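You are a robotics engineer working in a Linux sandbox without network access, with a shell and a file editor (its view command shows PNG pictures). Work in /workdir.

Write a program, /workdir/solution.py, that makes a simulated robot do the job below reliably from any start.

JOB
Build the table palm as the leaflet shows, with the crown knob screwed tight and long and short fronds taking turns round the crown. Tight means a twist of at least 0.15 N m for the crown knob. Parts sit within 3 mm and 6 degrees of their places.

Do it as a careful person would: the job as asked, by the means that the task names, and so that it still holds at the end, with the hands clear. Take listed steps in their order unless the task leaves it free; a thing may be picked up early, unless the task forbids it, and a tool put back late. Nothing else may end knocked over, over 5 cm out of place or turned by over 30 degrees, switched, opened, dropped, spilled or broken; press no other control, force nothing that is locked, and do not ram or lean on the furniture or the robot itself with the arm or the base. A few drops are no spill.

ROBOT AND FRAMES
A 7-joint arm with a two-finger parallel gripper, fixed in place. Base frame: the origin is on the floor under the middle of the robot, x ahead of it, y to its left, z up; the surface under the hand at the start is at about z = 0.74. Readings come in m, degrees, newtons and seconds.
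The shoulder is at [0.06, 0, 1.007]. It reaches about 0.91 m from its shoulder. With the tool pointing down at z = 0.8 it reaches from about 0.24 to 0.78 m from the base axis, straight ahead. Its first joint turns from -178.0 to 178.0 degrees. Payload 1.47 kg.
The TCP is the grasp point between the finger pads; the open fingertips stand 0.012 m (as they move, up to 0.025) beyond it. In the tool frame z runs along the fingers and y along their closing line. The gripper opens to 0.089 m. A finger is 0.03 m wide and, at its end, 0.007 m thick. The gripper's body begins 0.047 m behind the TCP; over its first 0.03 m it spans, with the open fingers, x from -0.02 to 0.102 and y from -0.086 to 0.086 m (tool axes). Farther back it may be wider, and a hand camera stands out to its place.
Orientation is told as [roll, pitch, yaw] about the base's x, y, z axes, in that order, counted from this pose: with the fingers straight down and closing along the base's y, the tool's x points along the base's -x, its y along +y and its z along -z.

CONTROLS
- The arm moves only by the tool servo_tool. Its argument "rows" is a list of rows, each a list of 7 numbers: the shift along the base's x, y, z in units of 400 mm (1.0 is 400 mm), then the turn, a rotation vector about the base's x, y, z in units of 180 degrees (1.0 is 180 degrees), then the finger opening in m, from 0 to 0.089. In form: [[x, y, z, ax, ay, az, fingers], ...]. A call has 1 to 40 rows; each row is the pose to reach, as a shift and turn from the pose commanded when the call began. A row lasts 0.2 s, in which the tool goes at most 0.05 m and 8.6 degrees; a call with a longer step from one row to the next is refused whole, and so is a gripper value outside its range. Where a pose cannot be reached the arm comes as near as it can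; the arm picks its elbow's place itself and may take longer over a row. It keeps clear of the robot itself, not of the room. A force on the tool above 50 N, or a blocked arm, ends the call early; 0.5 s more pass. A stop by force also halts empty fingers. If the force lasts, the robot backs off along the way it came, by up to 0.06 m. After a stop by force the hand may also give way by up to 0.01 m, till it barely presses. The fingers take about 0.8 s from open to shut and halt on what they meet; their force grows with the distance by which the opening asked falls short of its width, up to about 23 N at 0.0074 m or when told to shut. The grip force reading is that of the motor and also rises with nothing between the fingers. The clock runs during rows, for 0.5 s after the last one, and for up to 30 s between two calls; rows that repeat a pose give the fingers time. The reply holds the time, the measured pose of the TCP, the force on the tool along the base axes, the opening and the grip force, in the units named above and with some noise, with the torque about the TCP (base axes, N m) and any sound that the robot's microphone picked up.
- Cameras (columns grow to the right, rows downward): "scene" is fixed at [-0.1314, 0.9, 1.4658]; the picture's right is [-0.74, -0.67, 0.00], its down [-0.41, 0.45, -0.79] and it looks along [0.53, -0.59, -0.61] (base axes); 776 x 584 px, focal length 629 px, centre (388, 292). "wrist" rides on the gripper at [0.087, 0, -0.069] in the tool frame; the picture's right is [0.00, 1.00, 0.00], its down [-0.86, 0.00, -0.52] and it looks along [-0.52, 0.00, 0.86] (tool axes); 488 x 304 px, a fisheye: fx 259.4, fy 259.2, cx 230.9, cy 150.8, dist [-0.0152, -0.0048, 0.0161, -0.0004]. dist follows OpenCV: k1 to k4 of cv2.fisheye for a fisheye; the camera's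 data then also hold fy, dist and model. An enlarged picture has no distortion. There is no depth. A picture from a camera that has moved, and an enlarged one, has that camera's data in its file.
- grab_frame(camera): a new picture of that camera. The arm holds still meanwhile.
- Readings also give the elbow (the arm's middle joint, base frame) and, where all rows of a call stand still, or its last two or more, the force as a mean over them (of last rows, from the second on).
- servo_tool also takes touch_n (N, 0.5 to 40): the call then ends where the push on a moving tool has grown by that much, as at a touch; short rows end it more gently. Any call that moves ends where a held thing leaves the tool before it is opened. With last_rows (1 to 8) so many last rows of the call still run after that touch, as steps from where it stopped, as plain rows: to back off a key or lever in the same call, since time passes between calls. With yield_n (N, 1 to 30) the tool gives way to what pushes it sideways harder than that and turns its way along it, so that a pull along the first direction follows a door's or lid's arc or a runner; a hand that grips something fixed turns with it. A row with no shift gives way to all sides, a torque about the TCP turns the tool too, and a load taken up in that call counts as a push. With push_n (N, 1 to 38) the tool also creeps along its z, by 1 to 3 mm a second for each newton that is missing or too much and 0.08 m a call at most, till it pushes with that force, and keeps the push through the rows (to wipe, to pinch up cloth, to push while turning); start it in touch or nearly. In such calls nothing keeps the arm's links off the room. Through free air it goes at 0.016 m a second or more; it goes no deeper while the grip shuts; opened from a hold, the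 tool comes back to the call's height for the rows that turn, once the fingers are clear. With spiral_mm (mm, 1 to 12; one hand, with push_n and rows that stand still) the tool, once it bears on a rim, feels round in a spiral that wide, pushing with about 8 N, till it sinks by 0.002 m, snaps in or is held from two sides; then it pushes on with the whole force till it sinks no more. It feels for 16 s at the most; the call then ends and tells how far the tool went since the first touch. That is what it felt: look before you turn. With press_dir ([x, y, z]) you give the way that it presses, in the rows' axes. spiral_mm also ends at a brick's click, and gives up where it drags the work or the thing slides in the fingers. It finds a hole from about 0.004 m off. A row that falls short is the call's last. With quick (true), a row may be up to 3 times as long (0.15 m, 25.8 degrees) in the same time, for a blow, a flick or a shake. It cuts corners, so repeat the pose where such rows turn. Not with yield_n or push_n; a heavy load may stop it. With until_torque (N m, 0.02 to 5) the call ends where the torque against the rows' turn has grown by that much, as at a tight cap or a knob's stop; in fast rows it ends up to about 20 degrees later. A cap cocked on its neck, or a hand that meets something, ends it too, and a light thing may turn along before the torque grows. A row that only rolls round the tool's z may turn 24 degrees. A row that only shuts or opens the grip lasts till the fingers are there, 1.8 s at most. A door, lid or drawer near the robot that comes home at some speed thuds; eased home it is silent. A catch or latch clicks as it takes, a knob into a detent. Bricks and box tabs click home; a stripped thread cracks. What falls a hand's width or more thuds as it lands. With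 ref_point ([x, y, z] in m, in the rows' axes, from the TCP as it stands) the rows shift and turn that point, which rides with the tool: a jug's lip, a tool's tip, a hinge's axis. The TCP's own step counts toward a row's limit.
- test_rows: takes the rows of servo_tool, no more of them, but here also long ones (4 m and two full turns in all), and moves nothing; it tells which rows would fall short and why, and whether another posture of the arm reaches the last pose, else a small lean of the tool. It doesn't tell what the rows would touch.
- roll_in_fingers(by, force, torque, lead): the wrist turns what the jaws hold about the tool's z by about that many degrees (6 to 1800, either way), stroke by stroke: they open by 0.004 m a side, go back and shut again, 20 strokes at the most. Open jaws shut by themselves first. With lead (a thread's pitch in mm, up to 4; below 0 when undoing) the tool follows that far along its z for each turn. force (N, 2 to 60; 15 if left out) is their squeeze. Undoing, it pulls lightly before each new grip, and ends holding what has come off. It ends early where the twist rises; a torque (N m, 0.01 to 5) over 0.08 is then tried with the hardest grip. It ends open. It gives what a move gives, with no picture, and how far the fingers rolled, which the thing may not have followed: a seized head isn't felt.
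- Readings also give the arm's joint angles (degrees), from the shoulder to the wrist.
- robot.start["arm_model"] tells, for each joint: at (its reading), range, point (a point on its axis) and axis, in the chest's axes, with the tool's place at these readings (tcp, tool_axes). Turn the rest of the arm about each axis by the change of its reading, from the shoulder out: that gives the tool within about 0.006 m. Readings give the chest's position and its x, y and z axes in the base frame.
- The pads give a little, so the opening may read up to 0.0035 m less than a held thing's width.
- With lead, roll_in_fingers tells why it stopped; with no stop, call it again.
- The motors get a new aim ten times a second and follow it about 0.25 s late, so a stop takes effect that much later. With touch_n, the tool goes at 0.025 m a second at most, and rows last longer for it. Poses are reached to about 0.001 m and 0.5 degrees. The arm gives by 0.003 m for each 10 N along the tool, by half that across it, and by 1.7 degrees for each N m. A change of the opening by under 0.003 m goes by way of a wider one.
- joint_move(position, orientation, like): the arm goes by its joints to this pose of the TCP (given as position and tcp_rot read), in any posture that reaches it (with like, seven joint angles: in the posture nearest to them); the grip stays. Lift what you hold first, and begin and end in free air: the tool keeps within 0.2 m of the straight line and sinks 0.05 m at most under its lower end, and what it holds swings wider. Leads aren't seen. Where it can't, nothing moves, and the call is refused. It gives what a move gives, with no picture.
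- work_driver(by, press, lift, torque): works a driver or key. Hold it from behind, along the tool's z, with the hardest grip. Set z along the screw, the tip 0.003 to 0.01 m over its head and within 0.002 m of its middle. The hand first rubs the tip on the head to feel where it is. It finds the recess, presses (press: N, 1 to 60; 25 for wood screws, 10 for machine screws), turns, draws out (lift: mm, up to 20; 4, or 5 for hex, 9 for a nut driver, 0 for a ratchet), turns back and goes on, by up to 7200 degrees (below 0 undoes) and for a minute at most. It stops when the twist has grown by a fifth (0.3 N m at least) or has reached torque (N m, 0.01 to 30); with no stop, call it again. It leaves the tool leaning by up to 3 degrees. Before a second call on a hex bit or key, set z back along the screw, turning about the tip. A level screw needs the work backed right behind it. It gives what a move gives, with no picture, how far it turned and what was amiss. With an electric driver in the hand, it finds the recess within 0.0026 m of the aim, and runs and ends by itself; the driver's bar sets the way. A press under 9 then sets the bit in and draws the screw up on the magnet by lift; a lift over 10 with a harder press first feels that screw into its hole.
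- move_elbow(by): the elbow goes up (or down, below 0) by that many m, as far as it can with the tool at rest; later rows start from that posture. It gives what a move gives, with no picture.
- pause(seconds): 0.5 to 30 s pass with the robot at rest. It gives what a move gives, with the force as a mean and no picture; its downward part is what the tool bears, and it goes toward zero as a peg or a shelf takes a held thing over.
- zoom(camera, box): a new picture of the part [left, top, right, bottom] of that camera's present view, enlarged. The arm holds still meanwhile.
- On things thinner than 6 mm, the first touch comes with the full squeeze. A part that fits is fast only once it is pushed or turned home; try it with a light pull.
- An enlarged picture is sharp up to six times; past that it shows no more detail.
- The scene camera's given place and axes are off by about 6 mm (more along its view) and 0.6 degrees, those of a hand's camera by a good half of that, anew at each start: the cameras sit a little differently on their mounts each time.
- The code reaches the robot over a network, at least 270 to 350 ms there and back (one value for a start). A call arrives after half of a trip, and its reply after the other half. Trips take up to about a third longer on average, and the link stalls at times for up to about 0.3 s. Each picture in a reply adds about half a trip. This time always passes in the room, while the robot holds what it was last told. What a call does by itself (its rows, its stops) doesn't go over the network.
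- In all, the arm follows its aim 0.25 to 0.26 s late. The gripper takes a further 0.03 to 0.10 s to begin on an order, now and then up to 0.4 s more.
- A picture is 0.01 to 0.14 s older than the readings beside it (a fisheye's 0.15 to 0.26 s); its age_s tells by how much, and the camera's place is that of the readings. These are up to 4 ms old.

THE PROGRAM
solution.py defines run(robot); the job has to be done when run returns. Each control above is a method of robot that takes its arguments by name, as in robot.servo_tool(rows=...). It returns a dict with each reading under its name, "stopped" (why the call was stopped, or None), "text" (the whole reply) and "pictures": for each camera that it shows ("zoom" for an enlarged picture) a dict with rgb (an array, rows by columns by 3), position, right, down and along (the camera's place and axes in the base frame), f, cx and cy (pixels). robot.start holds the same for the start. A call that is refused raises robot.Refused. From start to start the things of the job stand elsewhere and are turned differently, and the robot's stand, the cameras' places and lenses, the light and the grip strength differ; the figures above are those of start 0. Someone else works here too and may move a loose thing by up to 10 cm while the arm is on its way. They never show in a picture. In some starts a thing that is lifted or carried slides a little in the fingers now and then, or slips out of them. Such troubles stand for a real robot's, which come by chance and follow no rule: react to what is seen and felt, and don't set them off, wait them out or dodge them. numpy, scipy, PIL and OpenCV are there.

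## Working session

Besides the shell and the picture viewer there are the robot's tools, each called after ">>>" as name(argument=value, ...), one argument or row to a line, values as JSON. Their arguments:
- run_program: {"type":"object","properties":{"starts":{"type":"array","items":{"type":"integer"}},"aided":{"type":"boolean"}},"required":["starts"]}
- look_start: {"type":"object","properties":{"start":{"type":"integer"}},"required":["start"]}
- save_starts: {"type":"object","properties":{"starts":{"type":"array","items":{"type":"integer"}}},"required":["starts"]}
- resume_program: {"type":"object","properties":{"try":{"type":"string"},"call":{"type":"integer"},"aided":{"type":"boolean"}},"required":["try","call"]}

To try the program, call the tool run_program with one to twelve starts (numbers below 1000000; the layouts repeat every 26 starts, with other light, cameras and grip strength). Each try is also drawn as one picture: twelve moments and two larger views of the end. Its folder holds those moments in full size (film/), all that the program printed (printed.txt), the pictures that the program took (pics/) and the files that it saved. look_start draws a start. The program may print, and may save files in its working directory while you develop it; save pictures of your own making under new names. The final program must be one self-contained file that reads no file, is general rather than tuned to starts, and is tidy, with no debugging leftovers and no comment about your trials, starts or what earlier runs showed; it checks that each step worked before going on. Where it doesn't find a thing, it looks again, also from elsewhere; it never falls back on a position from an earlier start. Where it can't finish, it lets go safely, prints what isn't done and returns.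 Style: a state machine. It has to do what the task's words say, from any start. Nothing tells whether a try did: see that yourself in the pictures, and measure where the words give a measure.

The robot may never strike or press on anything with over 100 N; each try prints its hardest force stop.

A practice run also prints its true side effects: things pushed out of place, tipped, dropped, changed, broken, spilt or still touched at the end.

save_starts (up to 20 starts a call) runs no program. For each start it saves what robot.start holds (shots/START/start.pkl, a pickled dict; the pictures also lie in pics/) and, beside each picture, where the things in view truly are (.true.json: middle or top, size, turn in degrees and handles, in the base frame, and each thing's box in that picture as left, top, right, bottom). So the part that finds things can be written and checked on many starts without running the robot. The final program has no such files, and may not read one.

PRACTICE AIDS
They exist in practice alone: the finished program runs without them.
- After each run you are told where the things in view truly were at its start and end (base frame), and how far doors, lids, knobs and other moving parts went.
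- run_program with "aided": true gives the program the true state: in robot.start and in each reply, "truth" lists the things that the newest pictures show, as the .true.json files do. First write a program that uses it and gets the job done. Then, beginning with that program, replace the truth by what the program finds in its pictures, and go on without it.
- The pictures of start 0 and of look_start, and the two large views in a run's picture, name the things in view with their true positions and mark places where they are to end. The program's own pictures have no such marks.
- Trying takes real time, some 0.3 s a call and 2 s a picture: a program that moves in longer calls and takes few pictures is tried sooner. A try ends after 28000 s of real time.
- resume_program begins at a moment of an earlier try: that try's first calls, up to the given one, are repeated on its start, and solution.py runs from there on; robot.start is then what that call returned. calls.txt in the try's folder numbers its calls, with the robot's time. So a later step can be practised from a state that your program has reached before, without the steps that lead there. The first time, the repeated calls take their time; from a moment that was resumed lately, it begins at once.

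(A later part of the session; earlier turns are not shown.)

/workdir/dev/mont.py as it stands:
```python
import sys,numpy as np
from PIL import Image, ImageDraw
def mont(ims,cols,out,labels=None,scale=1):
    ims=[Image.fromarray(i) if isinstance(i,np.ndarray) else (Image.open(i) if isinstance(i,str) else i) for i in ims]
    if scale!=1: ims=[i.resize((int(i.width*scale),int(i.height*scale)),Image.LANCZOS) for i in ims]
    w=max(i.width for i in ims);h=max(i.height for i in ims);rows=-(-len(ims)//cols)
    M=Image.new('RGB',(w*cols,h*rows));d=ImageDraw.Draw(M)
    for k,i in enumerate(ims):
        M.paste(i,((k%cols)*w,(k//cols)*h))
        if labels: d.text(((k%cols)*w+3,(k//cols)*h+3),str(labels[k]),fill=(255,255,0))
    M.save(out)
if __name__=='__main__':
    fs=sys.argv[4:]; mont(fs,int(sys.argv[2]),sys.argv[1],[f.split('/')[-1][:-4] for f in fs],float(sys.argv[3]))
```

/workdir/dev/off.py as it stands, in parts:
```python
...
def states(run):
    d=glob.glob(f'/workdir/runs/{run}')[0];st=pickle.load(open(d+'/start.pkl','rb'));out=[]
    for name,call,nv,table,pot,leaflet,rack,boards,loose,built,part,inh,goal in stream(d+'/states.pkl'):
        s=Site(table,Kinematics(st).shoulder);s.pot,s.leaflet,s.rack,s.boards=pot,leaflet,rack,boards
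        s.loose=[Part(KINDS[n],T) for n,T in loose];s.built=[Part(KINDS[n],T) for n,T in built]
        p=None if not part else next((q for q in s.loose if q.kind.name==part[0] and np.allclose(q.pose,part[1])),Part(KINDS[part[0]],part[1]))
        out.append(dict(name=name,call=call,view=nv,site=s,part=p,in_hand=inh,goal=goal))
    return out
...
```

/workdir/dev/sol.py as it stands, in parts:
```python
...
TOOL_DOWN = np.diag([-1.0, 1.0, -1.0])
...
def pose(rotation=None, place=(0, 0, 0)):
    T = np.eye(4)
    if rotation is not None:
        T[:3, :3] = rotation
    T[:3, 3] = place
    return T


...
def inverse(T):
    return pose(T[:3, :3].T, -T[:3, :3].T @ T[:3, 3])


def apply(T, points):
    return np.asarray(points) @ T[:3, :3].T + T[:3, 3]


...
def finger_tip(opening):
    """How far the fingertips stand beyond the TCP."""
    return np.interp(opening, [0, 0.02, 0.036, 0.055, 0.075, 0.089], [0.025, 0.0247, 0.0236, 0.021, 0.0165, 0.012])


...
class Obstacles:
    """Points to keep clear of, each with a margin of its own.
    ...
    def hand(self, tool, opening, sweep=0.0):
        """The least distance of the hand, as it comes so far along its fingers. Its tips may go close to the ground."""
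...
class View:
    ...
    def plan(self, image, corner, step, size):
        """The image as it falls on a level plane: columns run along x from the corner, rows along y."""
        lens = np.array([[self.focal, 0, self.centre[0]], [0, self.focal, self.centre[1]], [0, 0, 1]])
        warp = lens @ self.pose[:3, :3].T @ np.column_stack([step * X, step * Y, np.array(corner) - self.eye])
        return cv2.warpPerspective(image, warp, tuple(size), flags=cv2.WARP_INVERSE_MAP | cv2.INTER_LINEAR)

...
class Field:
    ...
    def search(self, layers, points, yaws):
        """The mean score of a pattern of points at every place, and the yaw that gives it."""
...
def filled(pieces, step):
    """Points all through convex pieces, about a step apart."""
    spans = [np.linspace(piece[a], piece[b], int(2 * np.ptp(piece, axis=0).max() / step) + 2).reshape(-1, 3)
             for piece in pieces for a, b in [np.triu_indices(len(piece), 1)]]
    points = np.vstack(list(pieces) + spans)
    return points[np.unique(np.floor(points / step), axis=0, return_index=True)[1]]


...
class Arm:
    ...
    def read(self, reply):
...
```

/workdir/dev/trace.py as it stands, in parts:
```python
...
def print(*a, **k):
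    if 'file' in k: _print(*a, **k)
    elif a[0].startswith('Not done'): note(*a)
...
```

```bash
cd /workdir; awk '/>> screw/{f=1} f' runs/014_start3/notes.txt | cut -c1-190 | head -75
```

```text
[438 v90] >> screw crown knob t 731.0
[441 v91]    pot [-0.2  0.3  0. ]
[443 v92]    inhand REJECTED [0. 0. 0.] [0. 0. 0.] 
[448 v92]    press 3 True part at [635.7 201.2 957.8] off [-0.3 -0.1  5.6] F [2.6 1.3 0.7]
[448 v92] >> tighten crown knob t 745.7
[453 v92] >> check_knob crown knob t 902.7
[458 v93]    knobfit [-1.3  0.7  0.1] 0.89 1.0 
[458 v93] >> measure_crown crown knob t 908.4
[469 v96]    crownfit (array([-0., -0.,  0.]), np.float64(-0.3), ' | truth d[-0.  -0.6  0.2] yaw6 tilt0', 'my yaw', np.float64(6.5))
[469 v96]    crown [636.  200.4 928.2] yaw7 tilt0.0  | truth d[-0.  -0.6  0.2] yaw6 tilt0
[469 v96] >> choose crown knob t 921.8
[469 v96] >> inspect long frond t 921.8
[477 v98]    refit q0.95 moved 0.2 [362.2   3.8 766.5] yaw5 tilt3.5 | truth d[ 0.3 -0.4  0.1] yaw4 tilt3
[477 v98] >> pick long frond t 933.4
[477 v98]    plan plant cost 4.7 tilt 6/10 tip [21.  0. 10.] x [1.  0.  0.2] goal [656.2 202.7 950.2] yaw7 tilt0.0
[480 v99]    refit q0.95 moved 0.1 [362.2   3.8 766.6] yaw4 tilt3.6 | truth d[ 0.3 -0.5  0.1] yaw4 tilt3
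[487 v99]    width 0.0081
[487 v99] >> plant long frond t 956.0
[490 v100]    crownfit (array([ 0.5, -0.3,  0. ]), np.float64(0.5), ' | truth d[ 0.5 -0.9  0.2] yaw6 tilt0', 'my yaw', np.float64(7.0))
[493 v101]    inhand  [ 0.3  0.3 -0.7] [-0.  0.  0.]  | truth d[ 1.  -0.   0.1] yaw7 tilt1
[499 v101]    press 3 True part at [656.5 203.  951.3] off [0.3 0.4 7.1] F [ 1.5 -3.6 -0.3]
[500 v101]    press 10 False part at [656.5 203.1 951.3] off [-0.2  0.   7.1] F [ 1.1 -2.3  8.8]
[503 v101] >> check_frond long frond t 980.9
[509 v103]    crownfit None
[509 v103]    planted q0.96 [1.2 0.  1.4] [-0.7  3.4  0.2]  | truth d[-1.5 -1.5  2.6] yaw7 tilt3
[509 v103] >> choose long frond t 989.9
[509 v103] >> inspect long frond t 989.9
[515 v105]    refit q0.95 moved 1.3 [ 516.8 -179.9  767.2] yaw4 tilt3.9 | truth d[ 1.  -0.2  0.4] yaw4 tilt3
[515 v105] >> pick long frond t 998.8
[515 v105]    plan plant cost 5.0 tilt 4/0 tip [15.  0.  9.] x [1. 0. 0.] goal [633.7 220.6 950.2] yaw97 tilt0.0
[518 v106]    refit q0.95 moved 0.2 [ 517.  -179.9  767. ] yaw4 tilt3.9 | truth d[ 1.2 -0.2  0.2] yaw4 tilt3
[525 v106]    width 0.0082
[525 v106] >> plant long frond t 1015.4
[528 v107]    crownfit (array([-0.2,  0.9,  0. ]), np.float64(0.1), ' | truth d[-0.2  0.2  0.2] yaw7 tilt0', 'my yaw', np.float64(6.6))
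[531 v108]    inhand  [0.2 0.2 0.7] [-0.   0.4 -0. ]  | truth d[ 0.3  0.7 -0.4] yaw96 tilt1
[537 v108]    press 3 True part at [633.5 220.9 951.2] off [-0.3  0.3  7. ] F [ 1.6  3.3 -1. ]
[538 v108]    press 10 False part at [633.6 221.1 951. ] off [0.  0.2 6.8] F [-1.8  3.5  8.1]
[541 v108] >> check_frond long frond t 1040.0
[549 v110]    crownfit (array([0.2, 0.1, 0. ]), np.float64(0.2), ' | truth d[ 0.2 -0.5  0.2] yaw7 tilt0', 'my yaw', np.float64(6.7))
[549 v110]    planted q0.96 [1.3 0.  1.6] [-0.2  3.5 -0.3]  | truth d[ 0.8 -1.1  2.6] yaw97 tilt3
[549 v110] >> choose long frond t 1049.8
[549 v110] >> inspect long frond t 1049.8
[557 v112]    refit q0.95 moved 2.0 [ 371.3 -125.4  767.3] yaw4 tilt4.0 | truth d[ 0.5 -0.   0.5] yaw4 tilt3
[557 v112] >> pick long frond t 1061.3
[557 v112]    plan plant cost 5.2 tilt 4/0 tip [15.  0.  9.] x [1. 0. 0.] goal [638.5 180.3 950.2] yaw-83 tilt0.0
[562 v113]    refit q0.96 moved 0.1 [ 371.4 -125.5  767.2] yaw4 tilt3.9 | truth d[ 0.6 -0.   0.5] yaw4 tilt3
[569 v113]    width 0.008
[569 v113] >> plant long frond t 1080.8
[572 v114]    crownfit (array([-0.9, -0.4,  0. ]), np.float64(0.2), ' | truth d[-0.7 -0.9  0.2] yaw7 tilt0', 'my yaw', np.float64(6.8))
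[575 v115]    inhand  [-0.8  0.6  1.4] [ 0. -3. -0.]  | truth d[-0.3 -1.  -0.9] yaw-84 tilt3
[580 v115]    press 3 True part at [637.8 179.8 950.4] off [-0.7 -0.4  6.2] F [-0.1  0.5  0.7]
[581 v115]    press 10 False part at [638.1 179.9 950.3] off [0.2 0.  6.1] F [-3.1 -1.5  8.2]
[584 v115] >> check_frond long frond t 1104.6
[590 v117]    crownfit (array([-0.6,  0. ,  0. ]), np.float64(-0.5), ' | truth d[-0.4 -0.5  0.2] yaw7 tilt0', 'my yaw', np.float64(6.2))
[590 v117]    planted q0.96 [1.1 0.2 1.5] [-0.   3.3  0.4]  | truth d[0.6 1.  2.6] yaw-83 tilt3
[590 v117] >> choose long frond t 1112.1
[590 v117] >> inspect long frond t 1112.1
[596 v119]    refit q0.94 moved 3.4 [ 375.4 -189.8  767.1] yaw4 tilt4.0 | truth d[ 0.6 -0.4  0.2] yaw4 tilt3
[596 v119] >> pick long frond t 1122.2
[596 v119]    plan plant cost 4.6 tilt 34/30 tip [12.  0.  9.] x [ 0.9  0.  -0.5] goal [615.4 198.3 950.2] yaw-174 tilt0.0
[601 v120]    refit q0.91 moved 0.5 [ 375.3 -189.9  766.6] yaw4 tilt3.9 | truth d[ 0.6 -0.6 -0.1] yaw4 tilt3
[604 v120] !! pick Trouble the fingers met something before the long frond
[604 v120] >> recover long frond t 1135.4
[604 v120] >> choose long frond t 1135.4
[604 v120] >> inspect long frond t 1135.4
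[610 v122]    refit q0.95 moved 0.9 [ 375.6 -190.1  767.5] yaw4 tilt4.0 | truth d[0.8 0.1 0.7] yaw4 tilt3
[610 v122] >> pick long frond t 1142.8
[610 v122]    plan plant cost 4.6 tilt 14/10 tip [14.  0.  9.] x [-1.  -0.   0.2] goal [615.4 198.3 950.2] yaw-174 tilt0.0
[613 v123]    refit q0.95 moved 0.2 [ 375.6 -189.9  767.5] yaw4 tilt3.9 | truth d[0.8 0.2 0.7] yaw4 tilt3
[620 v123]    width 0.0078
[620 v123] >> plant long frond t 1162.8
[623 v124]    crownfit (array([ 0.6, -0.3,  0. ]), np.float64(-0.0), ' | truth d[ 0.2 -0.8  0.2] yaw7 tilt0', 'my yaw', np.float64(6.2))
[626 v125]    inhand  [-0.4  0.1  1.2] [-0.   0.1  0. ]  | truth d[-0.8 -0.8  2.6] yaw-174 tilt2
[632 v125]    press 3 True part at [613.8 197.7 965. ] off [-1.5 -0.7 20.8] F [-0.4 -0.2 -0.9]
[638 v125]    press 3 True part at [617.5 199.1 967.5] off [ 0.4  0.8 23.4] F [-4.5 -0.9 -0.6]
```

View /workdir/runs/014_start3/film.png

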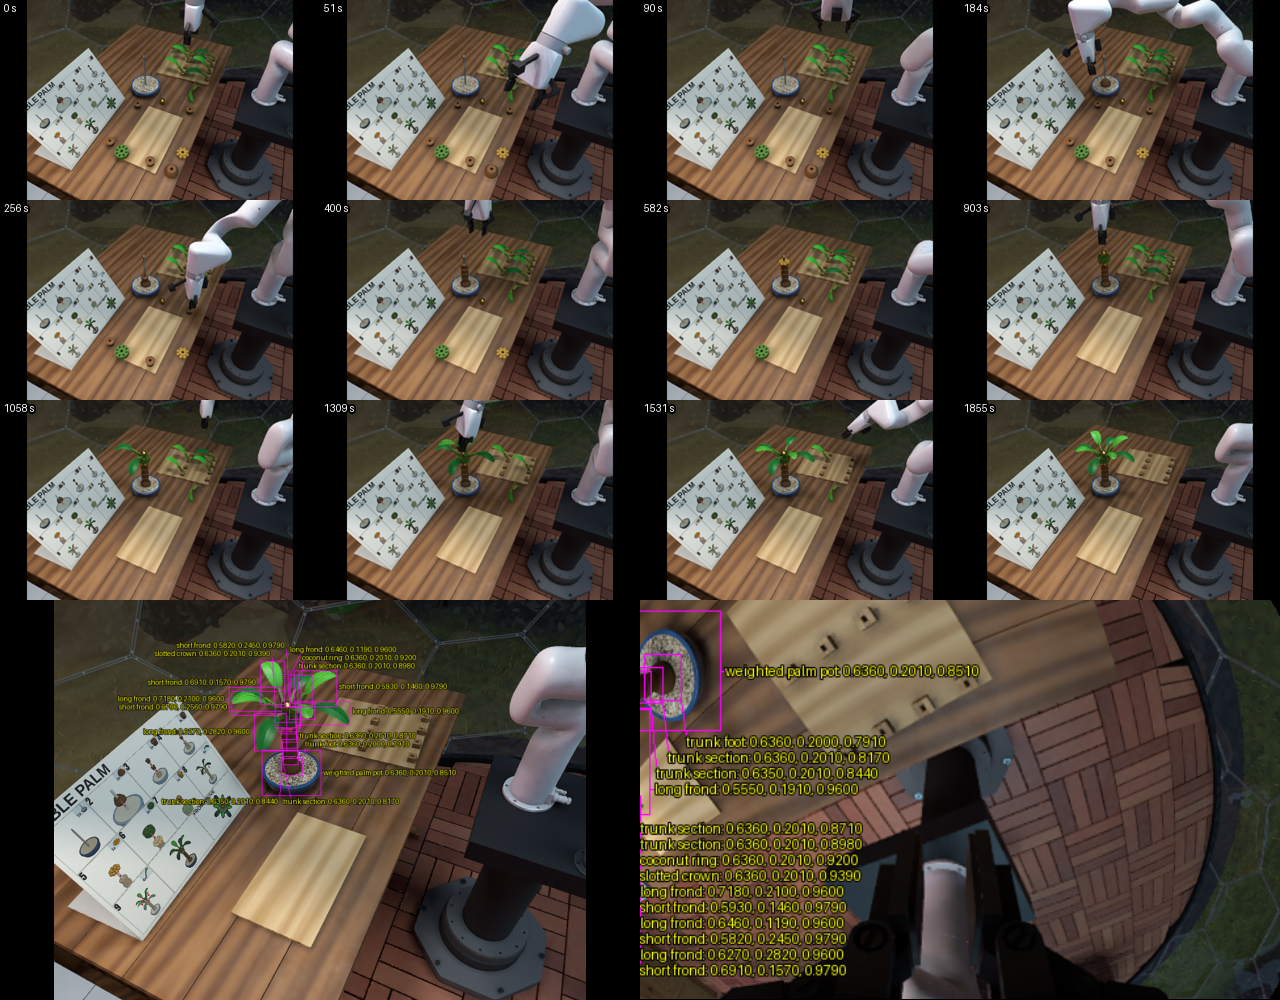

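```bash
cd /workdir; cat > dev/q1.py <<'EOF'
import re,sys,glob
for d in sorted(glob.glob('runs/'+sys.argv[1])):
    N=open(d+'/notes.txt').read().split('\n');C={int(l.split()[0]):l for l in open(d+'/calls.log')}
    for i,l in enumerate(N):
        if 'fingers met' in l:
            n=int(l[1:].split()[0]);plan=[x for x in N[:i] if ' plan ' in x][-1]
            print(d[5:],plan.split('goal')[0][:110])
            for k in (n-2,n-1):
                m=re.search(r"t ([\d.]+) (\[.*?\]) (\[.*?\]) F (\[.*?\]) M (\[.*?\])",C[k]);print('     ',re.search(r"'rows': \d+",C[k]).group(0),*m.groups()[1:],C[k].split('STOP')[1][:18] if 'STOP' in C[k] else '')
EOF
python dev/q1.py '014*' | cut -c1-170; grep -h "heard" runs/014_start3/calls.log | sed 's/.*heard/heard/' | sort | uniq -c
```

```text
014_start1 [797 v151]    plan plant cost 17.0 tilt 4/0 tip [16.  0.  3.] x [1. 0. 0.] 
      'rows': 1 [0.5291, -0.0331, 0.8359] [0.2, -3.4, -179.2] [-2.7, 0.6, 5.4] [0.09, -0.03, 0.05] 
      'rows': 9 [0.5279, -0.033, 0.8327] [0.3, -3.7, -179.4] [-2.2, -0.2, -0.4] [0.0, 0.03, -0.02]  stopped in row 3:
014_start11 [445 v88]    plan plant cost 4.9 tilt 43/30 tip [12.  0.  9.] x [ 0.9  0.  -0.5] 
      'rows': 1 [0.3319, 0.0886, 0.8111] [-0.9, -43.9, -90.7] [-0.6, 0.1, -0.2] [0.01, -0.02, 0.03] 
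      'rows': 8 [0.3316, 0.0874, 0.8101] [-0.9, -43.9, -90.7] [-0.3, -1.1, 0.2] [-0.04, -0.03, 0.01]  stopped in row 2:
014_start11 [585 v112]    plan plant cost 4.4 tilt 30/20 tip [17.  0.  7.] x [-0.9  0.   0.3] 
      'rows': 1 [0.2808, -0.3573, 0.8208] [1.1, 29.9, 47.1] [-0.4, -0.9, 0.3] [0.01, 0.02, -0.01] 
      'rows': 9 [0.2769, -0.3616, 0.8129] [1.2, 29.9, 47.2] [0.2, -0.6, -0.1] [0.01, 0.0, 0.01]  stopped in row 4:
014_start11 [644 v122]    plan plant cost 9.3 tilt 6/10 tip [20.  0. 19.] x [1.  0.  0.2] 
      'rows': 1 [0.4568, -0.145, 0.8488] [-0.6, 5.7, -179.7] [-0.5, -0.4, -0.9] [0.0, 0.01, -0.04] 
      'rows': 9 [0.4591, -0.145, 0.8341] [-0.6, 6.0, -179.7] [-1.6, 1.4, 0.2] [0.02, 0.07, 0.03]  stopped in row 6:
014_start11 [656 v125]    plan plant cost 10.9 tilt 17/20 tip [21.  0. 20.] x [-0.9  0.  -0.3] 
      'rows': 1 [0.449, -0.1399, 0.848] [-2.8, -16.6, 0.5] [0.6, 1.3, 0.2] [0.0, 0.0, -0.01] 
      'rows': 9 [0.4542, -0.1414, 0.8296] [-2.8, -16.6, 0.5] [-2.3, 0.3, 2.1] [0.02, 0.0, -0.01]  stopped in row 7:
014_start11 [668 v128]    plan plant cost 17.8 tilt 4/0 tip [16.  0.  3.] x [1. 0. 0.] 
      'rows': 1 [0.4652, -0.1413, 0.835] [1.6, -3.5, 179.7] [-3.7, 0.4, 7.6] [0.09, -0.02, 0.02] 
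      'rows': 8 [0.4637, -0.141, 0.8337] [1.6, -3.8, 179.7] [-3.5, 0.9, 4.2] [0.06, 0.09, 0.04]  stopped in row 3:
014_start11 [680 v131]    plan plant cost 19.3 tilt 7/10 tip [20.  0. 19.] x [1.  0.  0.2] 
      'rows': 1 [0.4592, -0.1398, 0.8489] [3.2, 6.5, -179.9] [0.0, 0.2, 0.0] [0.02, 0.0, 0.0] 
      'rows': 9 [0.4604, -0.1385, 0.8347] [3.1, 6.4, -179.9] [-2.7, -0.4, 1.2] [-0.01, 0.06, -0.02]  stopped in row 5:
014_start11 [732 v141]    plan plant cost 9.0 tilt 14/10 tip [ 8.  0. 19.] x [ 1.   0.  -0.2] 
      'rows': 1 [0.4713, -0.211, 0.8482] [-0.2, -13.7, 179.4] [-0.3, 1.2, 0.6] [0.04, -0.02, -0.01] 
      'rows': 9 [0.4696, -0.2116, 0.8371] [-0.2, -13.7, 180.0] [0.0, -0.7, -0.1] [0.0, 0.01, 0.01]  stopped in row 5:
014_start11 [746 v144]    plan plant cost 10.3 tilt 6/10 tip [20.  0. 19.] x [-1.   0.  -0.2] 
      'rows': 1 [0.4635, -0.2076, 0.8468] [-1.4, -6.2, -0.2] [0.1, -0.8, 0.0] [0.05, -0.02, 0.0] 
      'rows': 8 [0.4639, -0.2079, 0.8348] [-1.4, -6.2, -0.1] [-1.8, -0.2, 1.0] [0.0, 0.06, 0.02]  stopped in row 5:
014_start11 [760 v147]    plan plant cost 10.3 tilt 17/20 tip [21.  0. 20.] x [0.9 0.  0.3] 
      'rows': 1 [0.4515, -0.2063, 0.8469] [2.7, 16.5, -179.5] [-1.2, -0.8, 0.1] [-0.02, 0.02, 0.01] 
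      'rows': 9 [0.4585, -0.2074, 0.8283] [3.0, 16.1, -179.4] [-0.2, -0.5, 0.9] [0.04, 0.04, 0.0]  stopped in row 6:
014_start11 [774 v150]    plan plant cost 16.2 tilt 36/40 tip [22.  0. 22.] x [-0.8  0.  -0.6] 
      'rows': 1 [0.4364, -0.209, 0.8403] [1.2, -35.6, -1.1] [-0.2, 0.7, -0.1] [-0.02, 0.02, -0.02] 
      'rows': 8 [0.4546, -0.2064, 0.8177] [1.2, -35.6, -1.1] [-0.6, 0.9, 0.1] [-0.01, 0.0, 0.03]  stopped in row 8:
014_start3 [596 v119]    plan plant cost 4.6 tilt 34/30 tip [12.  0.  9.] x [ 0.9  0.  -0.5] 
      'rows': 1 [0.4258, -0.186, 0.8298] [0.1, -34.0, -175.8] [-1.0, 0.1, 0.3] [0.02, 0.01, 0.0] 
      'rows': 9 [0.424, -0.1864, 0.8264] [0.1, -34.0, -175.8] [-1.2, -0.7, 1.0] [0.02, 0.05, 0.02]  stopped in row 3:
014_start3 [792 v146]    plan plant cost 9.1 tilt 7/10 tip [20.  0. 19.] x [1.  0.  0.2] 
      'rows': 1 [0.5315, -0.1097, 0.8493] [2.4, 6.3, -174.7] [-0.3, -0.4, 0.4] [0.01, 0.02, 0.01] 
      'rows': 9 [0.5323, -0.1101, 0.8345] [2.4, 6.3, -174.7] [-2.1, -0.5, 0.5] [-0.01, 0.03, 0.02]  stopped in row 6:
014_start3 [804 v149]    plan plant cost 15.1 tilt 7/10 tip [20.  0. 19.] x [-1.   0.  -0.2] 
      'rows': 1 [0.5302, -0.1077, 0.8488] [-4.1, -6.2, 5.1] [-0.6, 0.1, -0.2] [0.01, -0.01, 0.04] 
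      'rows': 9 [0.5313, -0.1075, 0.8338] [-4.0, -6.2, 5.1] [-1.4, -0.1, 0.1] [0.01, 0.02, -0.02]  stopped in row 6:
014_start3 [820 v152]    plan plant cost 15.3 tilt 4/0 tip [16.  0.  3.] x [1. 0. 0.] 
      'rows': 1 [0.5386, -0.1094, 0.8356] [2.2, -3.4, -175.2] [-3.1, 0.7, 7.1] [0.04, -0.01, 0.05] 
      'rows': 9 [0.5381, -0.1092, 0.8357] [2.1, -3.7, -175.2] [-3.5, 0.7, 3.1] [0.05, 0.06, 0.0]  stopped in row 2:
014_start3 [834 v155]    plan plant cost 19.1 tilt 7/10 tip [20.  0. 19.] x [1.  0.  0.2] 
      'rows': 1 [0.5319, -0.1087, 0.8496] [3.3, 6.2, -174.7] [0.7, -0.1, 0.2] [-0.02, -0.02, -0.02] 
      'rows': 9 [0.5335, -0.1098, 0.8358] [3.3, 6.3, -174.6] [-1.5, 0.2, 1.4] [0.02, 0.01, 0.01]  stopped in row 5:
014_start4 [436 v100]    plan plant cost 4.3 tilt 24/20 tip [17.  0.  7.] x [ 0.9  0.  -0.3] 
      'rows': 1 [0.3138, -0.1212, 0.83] [1.7, -22.1, 179.9] [-0.1, -0.8, 0.8] [0.0, -0.03, -0.02] 
      'rows': 9 [0.3124, -0.122, 0.8256] [1.7, -22.2, 180.0] [-0.5, -0.4, 1.2] [0.01, 0.01, 0.0]  stopped in row 3:
014_start4 [448 v103]    plan plant cost 7.2 tilt 4/0 tip [25.  0. 12.] x [-1.  0. -0.] 
      'rows': 1 [0.3015, -0.1226, 0.8417] [0.3, 4.0, 0.1] [0.1, -0.6, -0.1] [0.02, -0.03, 0.01] 
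      'rows': 8 [0.3009, -0.122, 0.8214] [0.3, 3.9, 0.0] [-0.3, 0.0, -0.4] [-0.02, 0.03, 0.0]  stopped in row 6:
014_start4 [498 v113]    plan plant cost 4.8 tilt 24/20 tip [17.  0.  7.] x [ 0.9  0.  -0.3] 
      'rows': 1 [0.3144, -0.2537, 0.8309] [-2.9, -23.1, -179.5] [-0.1, 0.8, 0.1] [0.02, -0.01, -0.03] 
      'rows': 8 [0.3133, -0.2537, 0.8256] [-2.8, -23.0, -179.6] [-1.1, -0.3, 0.5] [-0.03, 0.0, 0.01]  stopped in row 3:
014_start8 [458 v105]    plan plant cost 4.3 tilt 24/20 tip [17.  0.  7.] x [ 0.9  0.  -0.3] 
      'rows': 1 [0.3148, -0.118, 0.8311] [-0.4, -23.8, 179.9] [0.6, -0.2, 0.5] [0.0, 0.0, -0.03] 
      'rows': 8 [0.3126, -0.1186, 0.8254] [-0.4, -23.7, 179.9] [-0.6, 0.4, 0.1] [0.02, 0.02, 0.01]  stopped in row 3:
014_start8 [666 v129]    plan plant cost 9.5 tilt 6/10 tip [20.  0. 19.] x [1.  0.  0.2] 
      'rows': 1 [0.4293, 0.0777, 0.8475] [-0.1, 6.1, -179.8] [0.4, 0.4, 0.2] [0.0, 0.03, -0.03] 
      'rows': 8 [0.4296, 0.0778, 0.8338] [-0.1, 6.1, -179.7] [-2.3, -0.6, 2.0] [0.04, -0.03, 0.01]  stopped in row 5:
```

```bash
cd /workdir; cat > dev/q2.py <<'EOF'
from off import *
import re
def calls(d):
    C={}
    for l in open(d+'/calls.log'):
        m=re.search(r"t ([\d.]+) (\[.*?\]) (\[.*?\]) F (\[.*?\]) M (\[.*?\]) w (\S+)",l)
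        if m: C[int(l.split()[0])]=(pose(Rotation.from_euler('xyz',eval(m[3]),degrees=True).as_matrix()@TOOL_DOWN,eval(m[2])),np.array(eval(m[4])),float(m[6]),l)
    return C
def picks(pat):
  for d in sorted(glob.glob('/workdir/runs/'+pat)):
    run=d.split('/')[-1];S=states(run);C=calls(d)
    for s,n in zip(S,S[1:]):
        if s['name']=='pick' and isinstance(s['part'].kind,Frond):
            ks=[k for k in range(s['call']+1,n['call']+1) if k in C and 'touch_n' in C[k][3]]
            if not ks: continue
            yield run,n['part'],C[ks[0]-1],C[ks[0]],n['name']=='recover'
if __name__=='__main__':
  for run,p,c0,c1,bad in picks('014*'):
    T=inverse(p.pose)@c1[0];k=p.kind
    if abs(T[1,1])<0.9: continue
    L=k.pieces[2:50];out=[]
    for i in range(0,9):
        o=Obstacles([(filled([L[i],L[24+i]],0.001),0.0)],lambda q:-1.0,None);out.append(o.hand(T,round(c1[2],3),0.04)*1000)
    e=apply(T,[[0.015,0,finger_tip(c1[2])],[-0.015,0,finger_tip(c1[2])]]);e=e[e[:,0].argmax()]
    print(run[4:],k.name[:5],'HIT' if bad else 'ok ','w',round(c1[2]*1000),'lean',round(np.degrees(np.arctan2(-T[0,2],-T[2,2]))),'corner',(e[[0,2]]*1000).round(),np.round(out).astype(int))
EOF
cd dev; OMP_NUM_THREADS=1 python q2.py | sort -k2,3 -k7,7n | cut -c1-120
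```

```text
start4 long  HIT w 24 lean 0 corner [41. 32.] [ 1  2  6  9 13 17 21 25 29]
start11 long  HIT w 24 lean 20 corner [41. 32.] [ 1  2  4  7 11 14 17 21 24]
start4 long  HIT w 24 lean 20 corner [44. 35.] [ 3  2  3  6  9 13 16 20 23]
start4 long  HIT w 24 lean 20 corner [44. 36.] [ 5  3  3  6  9 13 16 20 23]
start8 long  HIT w 24 lean 20 corner [43. 34.] [ 2  2  3  6  9 12 16 19 23]
start11 long  HIT w 24 lean 30 corner [44. 35.] [ 4  2  3  6  8 11 14 18 21]
start3 long  HIT w 24 lean 30 corner [45. 34.] [ 4  1  2  4  7 10 13 16 19]
start11 long  ok  w 24 lean -10 corner [30. 12.] [10 14 18 22 26 30 30 30 30]
start3 long  ok  w 24 lean -10 corner [34. 15.] [ 6 10 14 18 22 26 30 30 30]
start1 long  ok  w 24 lean 0 corner [31.  9.] [ 7 11 14 18 22 26 30 30 30]
start11 long  ok  w 24 lean 0 corner [30. 10.] [ 8 12 15 19 23 27 30 30 30]
start3 long  ok  w 24 lean 0 corner [28. 10.] [10 14 17 21 25 29 30 30 30]
start3 long  ok  w 24 lean 0 corner [31.  9.] [ 7 11 14 18 22 26 30 30 30]
start4 long  ok  w 24 lean 0 corner [25.  6.] [13 17 20 24 28 30 30 30 30]
start8 long  ok  w 24 lean 0 corner [30.  9.] [ 8 12 15 19 23 27 30 30 30]
start8 long  ok  w 24 lean 0 corner [38. 12.] [ 0  4  7 11 15 19 23 27 30]
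start1 long  ok  w 24 lean 10 corner [32.  5.] [ 2  5  8 12 15 19 22 26 30]
start1 long  ok  w 24 lean 10 corner [33.  5.] [ 2  5  8 11 15 18 22 26 30]
start1 long  ok  w 24 lean 10 corner [35.  6.] [ 0  4  7 10 14 17 21 25 29]
start3 long  ok  w 24 lean 10 corner [27.  6.] [ 7 10 14 17 20 24 28 30 30]
start4 long  ok  w 24 lean 10 corner [33.  6.] [ 2  5  8 12 15 19 22 26 30]
start4 long  ok  w 24 lean 10 corner [34.  7.] [ 1  4  7 11 14 18 21 25 29]
start8 long  ok  w 24 lean 10 corner [34. 11.] [ 2  5  9 12 15 19 23 27 30]
start11 long  ok  w 24 lean 20 corner [26.  4.] [ 3  6  8 11 14 18 21 24 24]
start11 long  ok  w 24 lean 20 corner [27.  3.] [ 3  5  8 11 14 17 21 24 24]
start4 long  ok  w 24 lean 20 corner [26.  4.] [ 3  6  9 11 15 18 21 25 28]
start8 long  ok  w 24 lean 20 corner [28.  2.] [ 1  3  6  9 12 16 19 22 22]
start4 long  ok  w 17 lean 130 corner [12. 22.] [20 24 29 30 30 30 30 30 30]
start4 long  ok  w 24 lean 160 corner [21. 22.] [17 22 26 30 30 30 30 30 30]
start4 long  ok  w 24 lean 160 corner [22. 21.] [17 21 25 29 30 30 30 30 30]
start4 long  ok  w 24 lean 160 corner [22. 21.] [17 21 26 30 30 30 30 30 30]
start4 long  ok  w 24 lean 160 corner [22. 21.] [17 22 26 30 30 30 30 30 30]
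start4 long  ok  w 24 lean 160 corner [22. 21.] [17 22 26 30 30 30 30 30 30]
start4 long  ok  w 24 lean 160 corner [22. 21.] [17 22 26 30 30 30 30 30 30]
start4 long  ok  w 24 lean 160 corner [22. 21.] [18 22 26 30 30 30 30 30 30]
start4 long  ok  w 24 lean 160 corner [22. 21.] [18 22 26 30 30 30 30 30 30]
start4 long  ok  w 24 lean 160 corner [22. 22.] [17 21 25 29 30 30 30 30 30]
start4 long  ok  w 24 lean 160 corner [22. 22.] [17 21 25 29 30 30 30 30 30]
start4 long  ok  w 24 lean 160 corner [22. 22.] [17 21 25 29 30 30 30 30 30]
start4 long  ok  w 24 lean 160 corner [22. 22.] [17 21 25 30 30 30 30 30 30]
start4 long  ok  w 24 lean 160 corner [22. 22.] [17 21 25 30 30 30 30 30 30]
start4 long  ok  w 24 lean 160 corner [22. 22.] [17 21 25 30 30 30 30 30 30]
start4 long  ok  w 24 lean 160 corner [22. 22.] [17 21 25 30 30 30 30 30 30]
start4 long  ok  w 24 lean 160 corner [23. 21.] [17 21 25 29 30 30 30 30 30]
start4 long  ok  w 24 lean 160 corner [25. 24.] [13 17 22 26 30 30 30 30 30]
start4 long  ok  w 24 lean 160 corner [31. 26.] [ 8 12 16 20 25 29 30 30 30]
start4 long  ok  w 24 lean 160 corner [32. 26.] [ 7 11 16 20 24 28 30 30 30]
start4 long  ok  w 24 lean 160 corner [32. 27.] [ 7 11 15 20 24 28 30 30 30]
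start4 long  ok  w 24 lean 160 corner [35. 30.] [ 3  7 11 15 19 24 28 30 30]
start4 long  ok  w 24 lean 160 corner [37. 30.] [ 1  5 10 14 18 22 26 30 30]
start4 long  ok  w 24 lean 160 corner [37. 31.] [ 1  6 10 14 18 22 26 30 30]
start4 long  ok  w 24 lean 160 corner [37. 31.] [ 2  6 10 14 18 22 26 30 30]
start4 long  ok  w 24 lean 170 corner [23. 19.] [16 21 25 29 30 30 30 30 30]
start4 long  ok  w 24 lean 170 corner [23. 19.] [17 21 26 30 30 30 30 30 30]
start4 long  ok  w 24 lean 170 corner [23. 19.] [17 22 26 30 30 30 30 30 30]
start4 long  ok  w 24 lean 170 corner [24. 19.] [17 21 25 30 30 30 30 30 30]
start4 long  ok  w 24 lean 170 corner [24. 19.] [17 21 26 30 30 30 30 30 30]
start4 long  ok  w 24 lean 170 corner [24. 19.] [17 21 26 30 30 30 30 30 30]
start4 long  ok  w 24 lean 170 corner [24. 21.] [16 20 24 28 30 30 30 30 30]
start11 short HIT w 24 lean -40 corner [28. 40.] [-1  2  6  9 13 17 20 24 28]
start11 short HIT w 24 lean -20 corner [28. 45.] [ 0  0  2  5  8 11 15 18 22]
start11 short HIT w 24 lean -20 corner [28. 46.] [ 2  0  3  6  9 12 15 19 22]
start11 short HIT w 24 lean -10 corner [29. 47.] [ 2  0  1  4  6  9 12 15 18]
start11 short HIT w 24 lean -10 corner [30. 48.] [ 3  0  0  3  5  8 11 14 18]
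start11 short HIT w 24 lean -10 corner [30. 48.] [ 3  0  0  3  6  8 11 15 18]
start3 short HIT w 24 lean -10 corner [30. 47.] [ 2  0  1  4  6  9 12 15 19]
start3 short HIT w 24 lean -10 corner [30. 47.] [ 3  0  0  3  5  8 11 14 18]
start3 short HIT w 24 lean -10 corner [31. 49.] [ 4  0  0  1  4  7 10 13 16]
start8 short HIT w 24 lean -10 corner [30. 47.] [ 2  0  1  3  6  9 12 15 18]
start11 short HIT w 24 lean 0 corner [30. 45.] [ 1 -1  0  2  5  7 10 12 15]
start3 short HIT w 24 lean 0 corner [32. 46.] [ 2 -2 -1  1  3  6  8 11 14]
start11 short HIT w 24 lean 10 corner [28. 45.] [ 1  0  1  2  4  6  8 10 13]
start11 short ok  w 24 lean -40 corner [33. 33.] [ 1  4  7 11 15 18 22 26 30]
start3 short ok  w 24 lean -30 corner [25. 24.] [ 9 12 15 18 22 25 29 30 30]
start3 short ok  w 24 lean -20 corner [34. 26.] [ 0  2  4  7 10 14 17 21 24]
start8 short ok  w 24 lean -20 corner [34. 26.] [-1  1  4  7 10 13 17 20 24]
start1 short ok  w 24 lean 0 corner [30. 43.] [-1 -1  0  2  4  7  9 12 15]
start11 short ok  w 24 lean 10 corner [20. 16.] [ 2  3  4  6  7  9 11 13 13]
start3 short ok  w 24 lean 10 corner [22. 17.] [ 0  1  2  3  5  7  9 11 14]
start3 short ok  w 24 lean 10 corner [23. 16.] [ 0  1  2  3  5  7  9 11 14]
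start3 short ok  w 24 lean 10 corner [23. 17.] [-1  0  1  3  4  6  8 10 13]
```

```bash
cd /workdir; grep -E "^\[(7[6-9][0-9]|80[0-9]) " runs/014_start1/notes.txt | grep -E "plan|refit|!!" | cut -c1-170 | head -12; grep -E "^\[(6[78][0-9]) " runs/014_start3/notes.txt | grep -E "plan|crownfit|!!" | cut -c1-170;  grep -E "^\[(6[78][0-9]|7[0-9][0-9]) " runs/014_start8/notes.txt | grep -vE "refit" | cut -c1-150; cat dev/t11.py | head -30
```

```text
[765 v141]    planted q0.95 [ 1.1 -0.9  1.7] [-0.1  3.3 -0.4]  | truth d[0.6 0.3 2.7] yaw-85 tilt3
[771 v143]    refit q0.96 moved 2.6 [508.2 -34.1 766.4] yaw0 tilt3.6 | truth d[ 0.8 -1.4  0.5] yaw1 tilt3
[771 v143]    plan plant cost 9.1 tilt 7/10 tip [20.  0. 19.] x [1.  0.  0.2] goal [651.9 152.7 950.3] yaw50 tilt0.0
[771 v143] !! pick Trouble there is no way to the short frond
[777 v145]    refit q0.96 moved 1.3 [507.6 -33.7 767.5] yaw0 tilt3.8 | truth d[ 0.3 -1.   1.4] yaw1 tilt3
[777 v145]    plan plant cost 12.6 tilt 36/40 tip [28.  0. 15.] x [0.8 0.  0.6] goal [651.9 152.7 950.3] yaw50 tilt0.0
[777 v145] !! pick Trouble there is no way to the short frond
[785 v147]    refit q0.96 moved 0.7 [507.9 -33.9 766.9] yaw0 tilt3.6 | truth d[ 0.6 -1.2  0.9] yaw1 tilt3
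[785 v147]    plan plant cost 17.0 tilt 26/30 tip [27.  0. 12.] x [-0.9  0.  -0.5] goal [623.2 150.  950.3] yaw140 tilt0.0
[785 v147] !! pick Trouble there is no way to the short frond
[791 v149]    refit q0.96 moved 0.3 [508.  -33.9 767.2] yaw1 tilt3.8 | truth d[ 0.8 -1.2  1. ] yaw1 tilt3
[791 v149]    plan plant cost 19.1 tilt 6/10 tip [20.  0. 19.] x [1.  0.  0.2] goal [651.9 152.7 950.3] yaw50 tilt0.0
[677 v129]    plan plant cost 9.6 tilt 13/10 tip [ 8.  0. 19.] x [ 1.   0.  -0.2] goal [620.1 213.1 950.2] yaw141 tilt0.0
[689 v130] >> plant short frond t 1267.6
[689 v130] !! plant Trouble there is no way to where the short frond is to go
[672 v130] !! pick Trouble the fingers met something before the short frond
[672 v130] >> recover short frond t 1191.3
[672 v130] >> choose short frond t 1191.3
[672 v130] >> inspect short frond t 1191.3
[678 v132] >> pick short frond t 1201.3
[678 v132]    plan plant cost 11.6 tilt 16/20 tip [21.  0. 20.] x [-0.9  0.  -0.3] goal [534.2 225.8 949.8] yaw-29 tilt0.0
[688 v133]    width 0.0081
[688 v133] >> plant short frond t 1222.3
[688 v133] !! plant Trouble there is no way to where the short frond is to go
[688 v133] >> recover short frond t 1222.3
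[688 v133] >> park short frond t 1222.3
[702 v134]    press 3 True part at [412.1  78.7 783.9] off [ 0.2  0.9 24.1] F [-0.7  0.   1. ]
[706 v134]    press 3 True part at [411.   79.4 783.9] off [-0.  -0.  24.1] F [0.4 0.2 0.5]
[710 v134]    press 3 True part at [407.5  79.3 783.7] off [-1.4 -0.2 23.9] F [ 0.3 -0.1  1.1]
[716 v134]    press 3 True part at [408.8  78.  783.9] off [ 0.9  0.3 24.1] F [-0.7 -0.2 -0.2]
[720 v134]    press 3 True part at [408.5  75.2 783.8] off [-0.4 -0.9 24. ] F [-0.1 -0.7  0. ]
[726 v134]    press 3 True part at [410.8  75.9 783.9] off [-0.3  0.  24.1] F [ 0.1  0.3 -0.1]
[732 v134]    press 3 True part at [414.3  78.7 783.3] off [ 0.4  0.8 23.5] F [-0.1  0.4 -0.2]
[736 v134]    press 3 True part at [413.1  80.  783.4] off [ 0.1 -0.5 23.6] F [ 0.7 -0.3  0.6]
[741 v134]    press 3 True part at [410.5  82.1 783.5] off [ 0.5 -0.  23.7] F [ 0.1 -0.8  1.4]
[747 v134]    press 3 True part at [408.   80.7 783. ] off [ 0.6  0.2 23.2] F [0.3 0.2 1.4]
[754 v134]    press 3 True part at [405.1  78.3 780.6] off [-0.9  0.6 20.8] F [-2.7  0.3  1. ]
[760 v134]    press 3 True part at [407.4  76.  782.5] off [ 0.2  0.8 22.7] F [-1.7  0.9  1.3]
[765 v134]    press 3 True part at [410.5  74.2 782.5] off [ 0.6  0.4 22.7] F [ 0.5  1.  -0.4]
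[771 v134]    press 3 True part at [413.   74.5 782.1] off [ 0.  -0.5 22.3] F [ 0.  -0.6  0.5]
[773 v134] !! park Lost the short frond does not go in
[773 v134] !! recover Lost the short frond does not go in
[773 v134] >> recover short frond t 1321.8
[773 v134] >> park short frond t 1321.8
[776 v135]    inhand  [ 1.5  0.1 -1.5] [-0.   1.6  0. ]  | truth d[-2.8  0.1  4.6] yaw0 tilt6
[781 v135]    press 3 True part at [409.8  76.9 782.6] off [-0.2 -0.9 22.8] F [ 0.6 -0.2  0.5]
[785 v135]    press 3 True part at [412.1  78.2 782.4] off [ 0.   0.3 22.6] F [ 0.   1.3 -1.1]
[791 v135]    press 3 True part at [411.   79.7 782. ] off [-0.1  0.  22.2] F [-0.5  0.1  1.4]
[797 v135]    press 3 True part at [408.7  79.4 781.2] off [-0.3 -0.2 21.4] F [-0.5 -0.5  0.2]
from off import *
from t9 import things,mksite
import os
class FakeArm: pass
def scene(s):
    V,st,cam=load(f'011_start{s}');vs=V[:11]
    fn=f'scene{s}.pkl'
    names={k.name:k for k in TRUNK+[KNOB,LONG,SHORT]}
    if not os.path.exists(fn):
        site=mksite(vs,st);R=find_rings(vs,site,Field(*WORK_AREA,0.0015));site.loose=R;cov=site.covers()
        site.loose=R+find_knobs(vs,site,Field(*WORK_AREA,0.002),cov)+find_fronds(vs,site,Field(*WORK_AREA,0.004),cov)
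        pickle.dump((site.pot,site.leaflet,site.rack,site.boards,[(p.kind.name,p.pose) for p in site.loose]),open(fn,'wb'))
    site=Site(.74,Kinematics(st).shoulder);site.pot,site.leaflet,site.rack,site.boards,L=pickle.load(open(fn,'rb'))
    site.loose=[Part(names[n],T) for n,T in L];arm=FakeArm();arm.joints_model=Kinematics(st)
    return site,arm,V,st
def desc(pl,part,site):
    if pl is None: return 'NONE'
    tool=part.pose@pl.hold.grasp;g=pl.hold.grasp;tip=apply(g,finger_tip(pl.hold.width)*Z)*1000
    return f'c{pl.cost:.0f} tilt{angle_between(tool[:3,2],-Z):.0f}/{angle_between((pl.goal@g)[:3,2],-Z):.0f} o{(pl.opening-pl.hold.width)*1000:.0f}'+(f' tip({tip[0]:.0f},{tip[1]:.0f},{tip[2]:.0f}) cam{"out" if g[0,0]>0 else "in"} zx{g[0,2]:.1f}' if isinstance(part.kind,Frond) else '')
if __name__=='__main__':
  for s in map(int,sys.argv[1:]):
    site,arm,V,st=scene(s);out=[];t0=time.time()
    for kind in TRUNK+[KNOB]+[LONG]*4+[SHORT]*4:
        c=[p for p in site.loose if p.kind is kind]
        if not c: out.append('missing '+kind.name);continue
        part=max(c,key=lambda p:site.holder_of(p) is None);P=Planner(arm,site,part,[])
        pl=P.to_screw() if kind is KNOB else P.to_plant() if isinstance(kind,Frond) else P.to_thread()
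        r=np.linalg.norm((part.middle-site.shoulder)[:2])
        if isinstance(kind,Frond) or pl is None or pl.cost>8: out.append(f"{kind.name[:5]} r{r:.2f} {'H' if site.holder_of(part) is not None else 'up%.1f'%part.pose[2,2]} "+desc(pl,part,site)+('' if pl else ' park '+(desc(P.to_park(),part,site) if isinstance(kind,Frond) else '')+' move '+desc(P.to_move(),part,site)))
        site.loose.remove(part)
```

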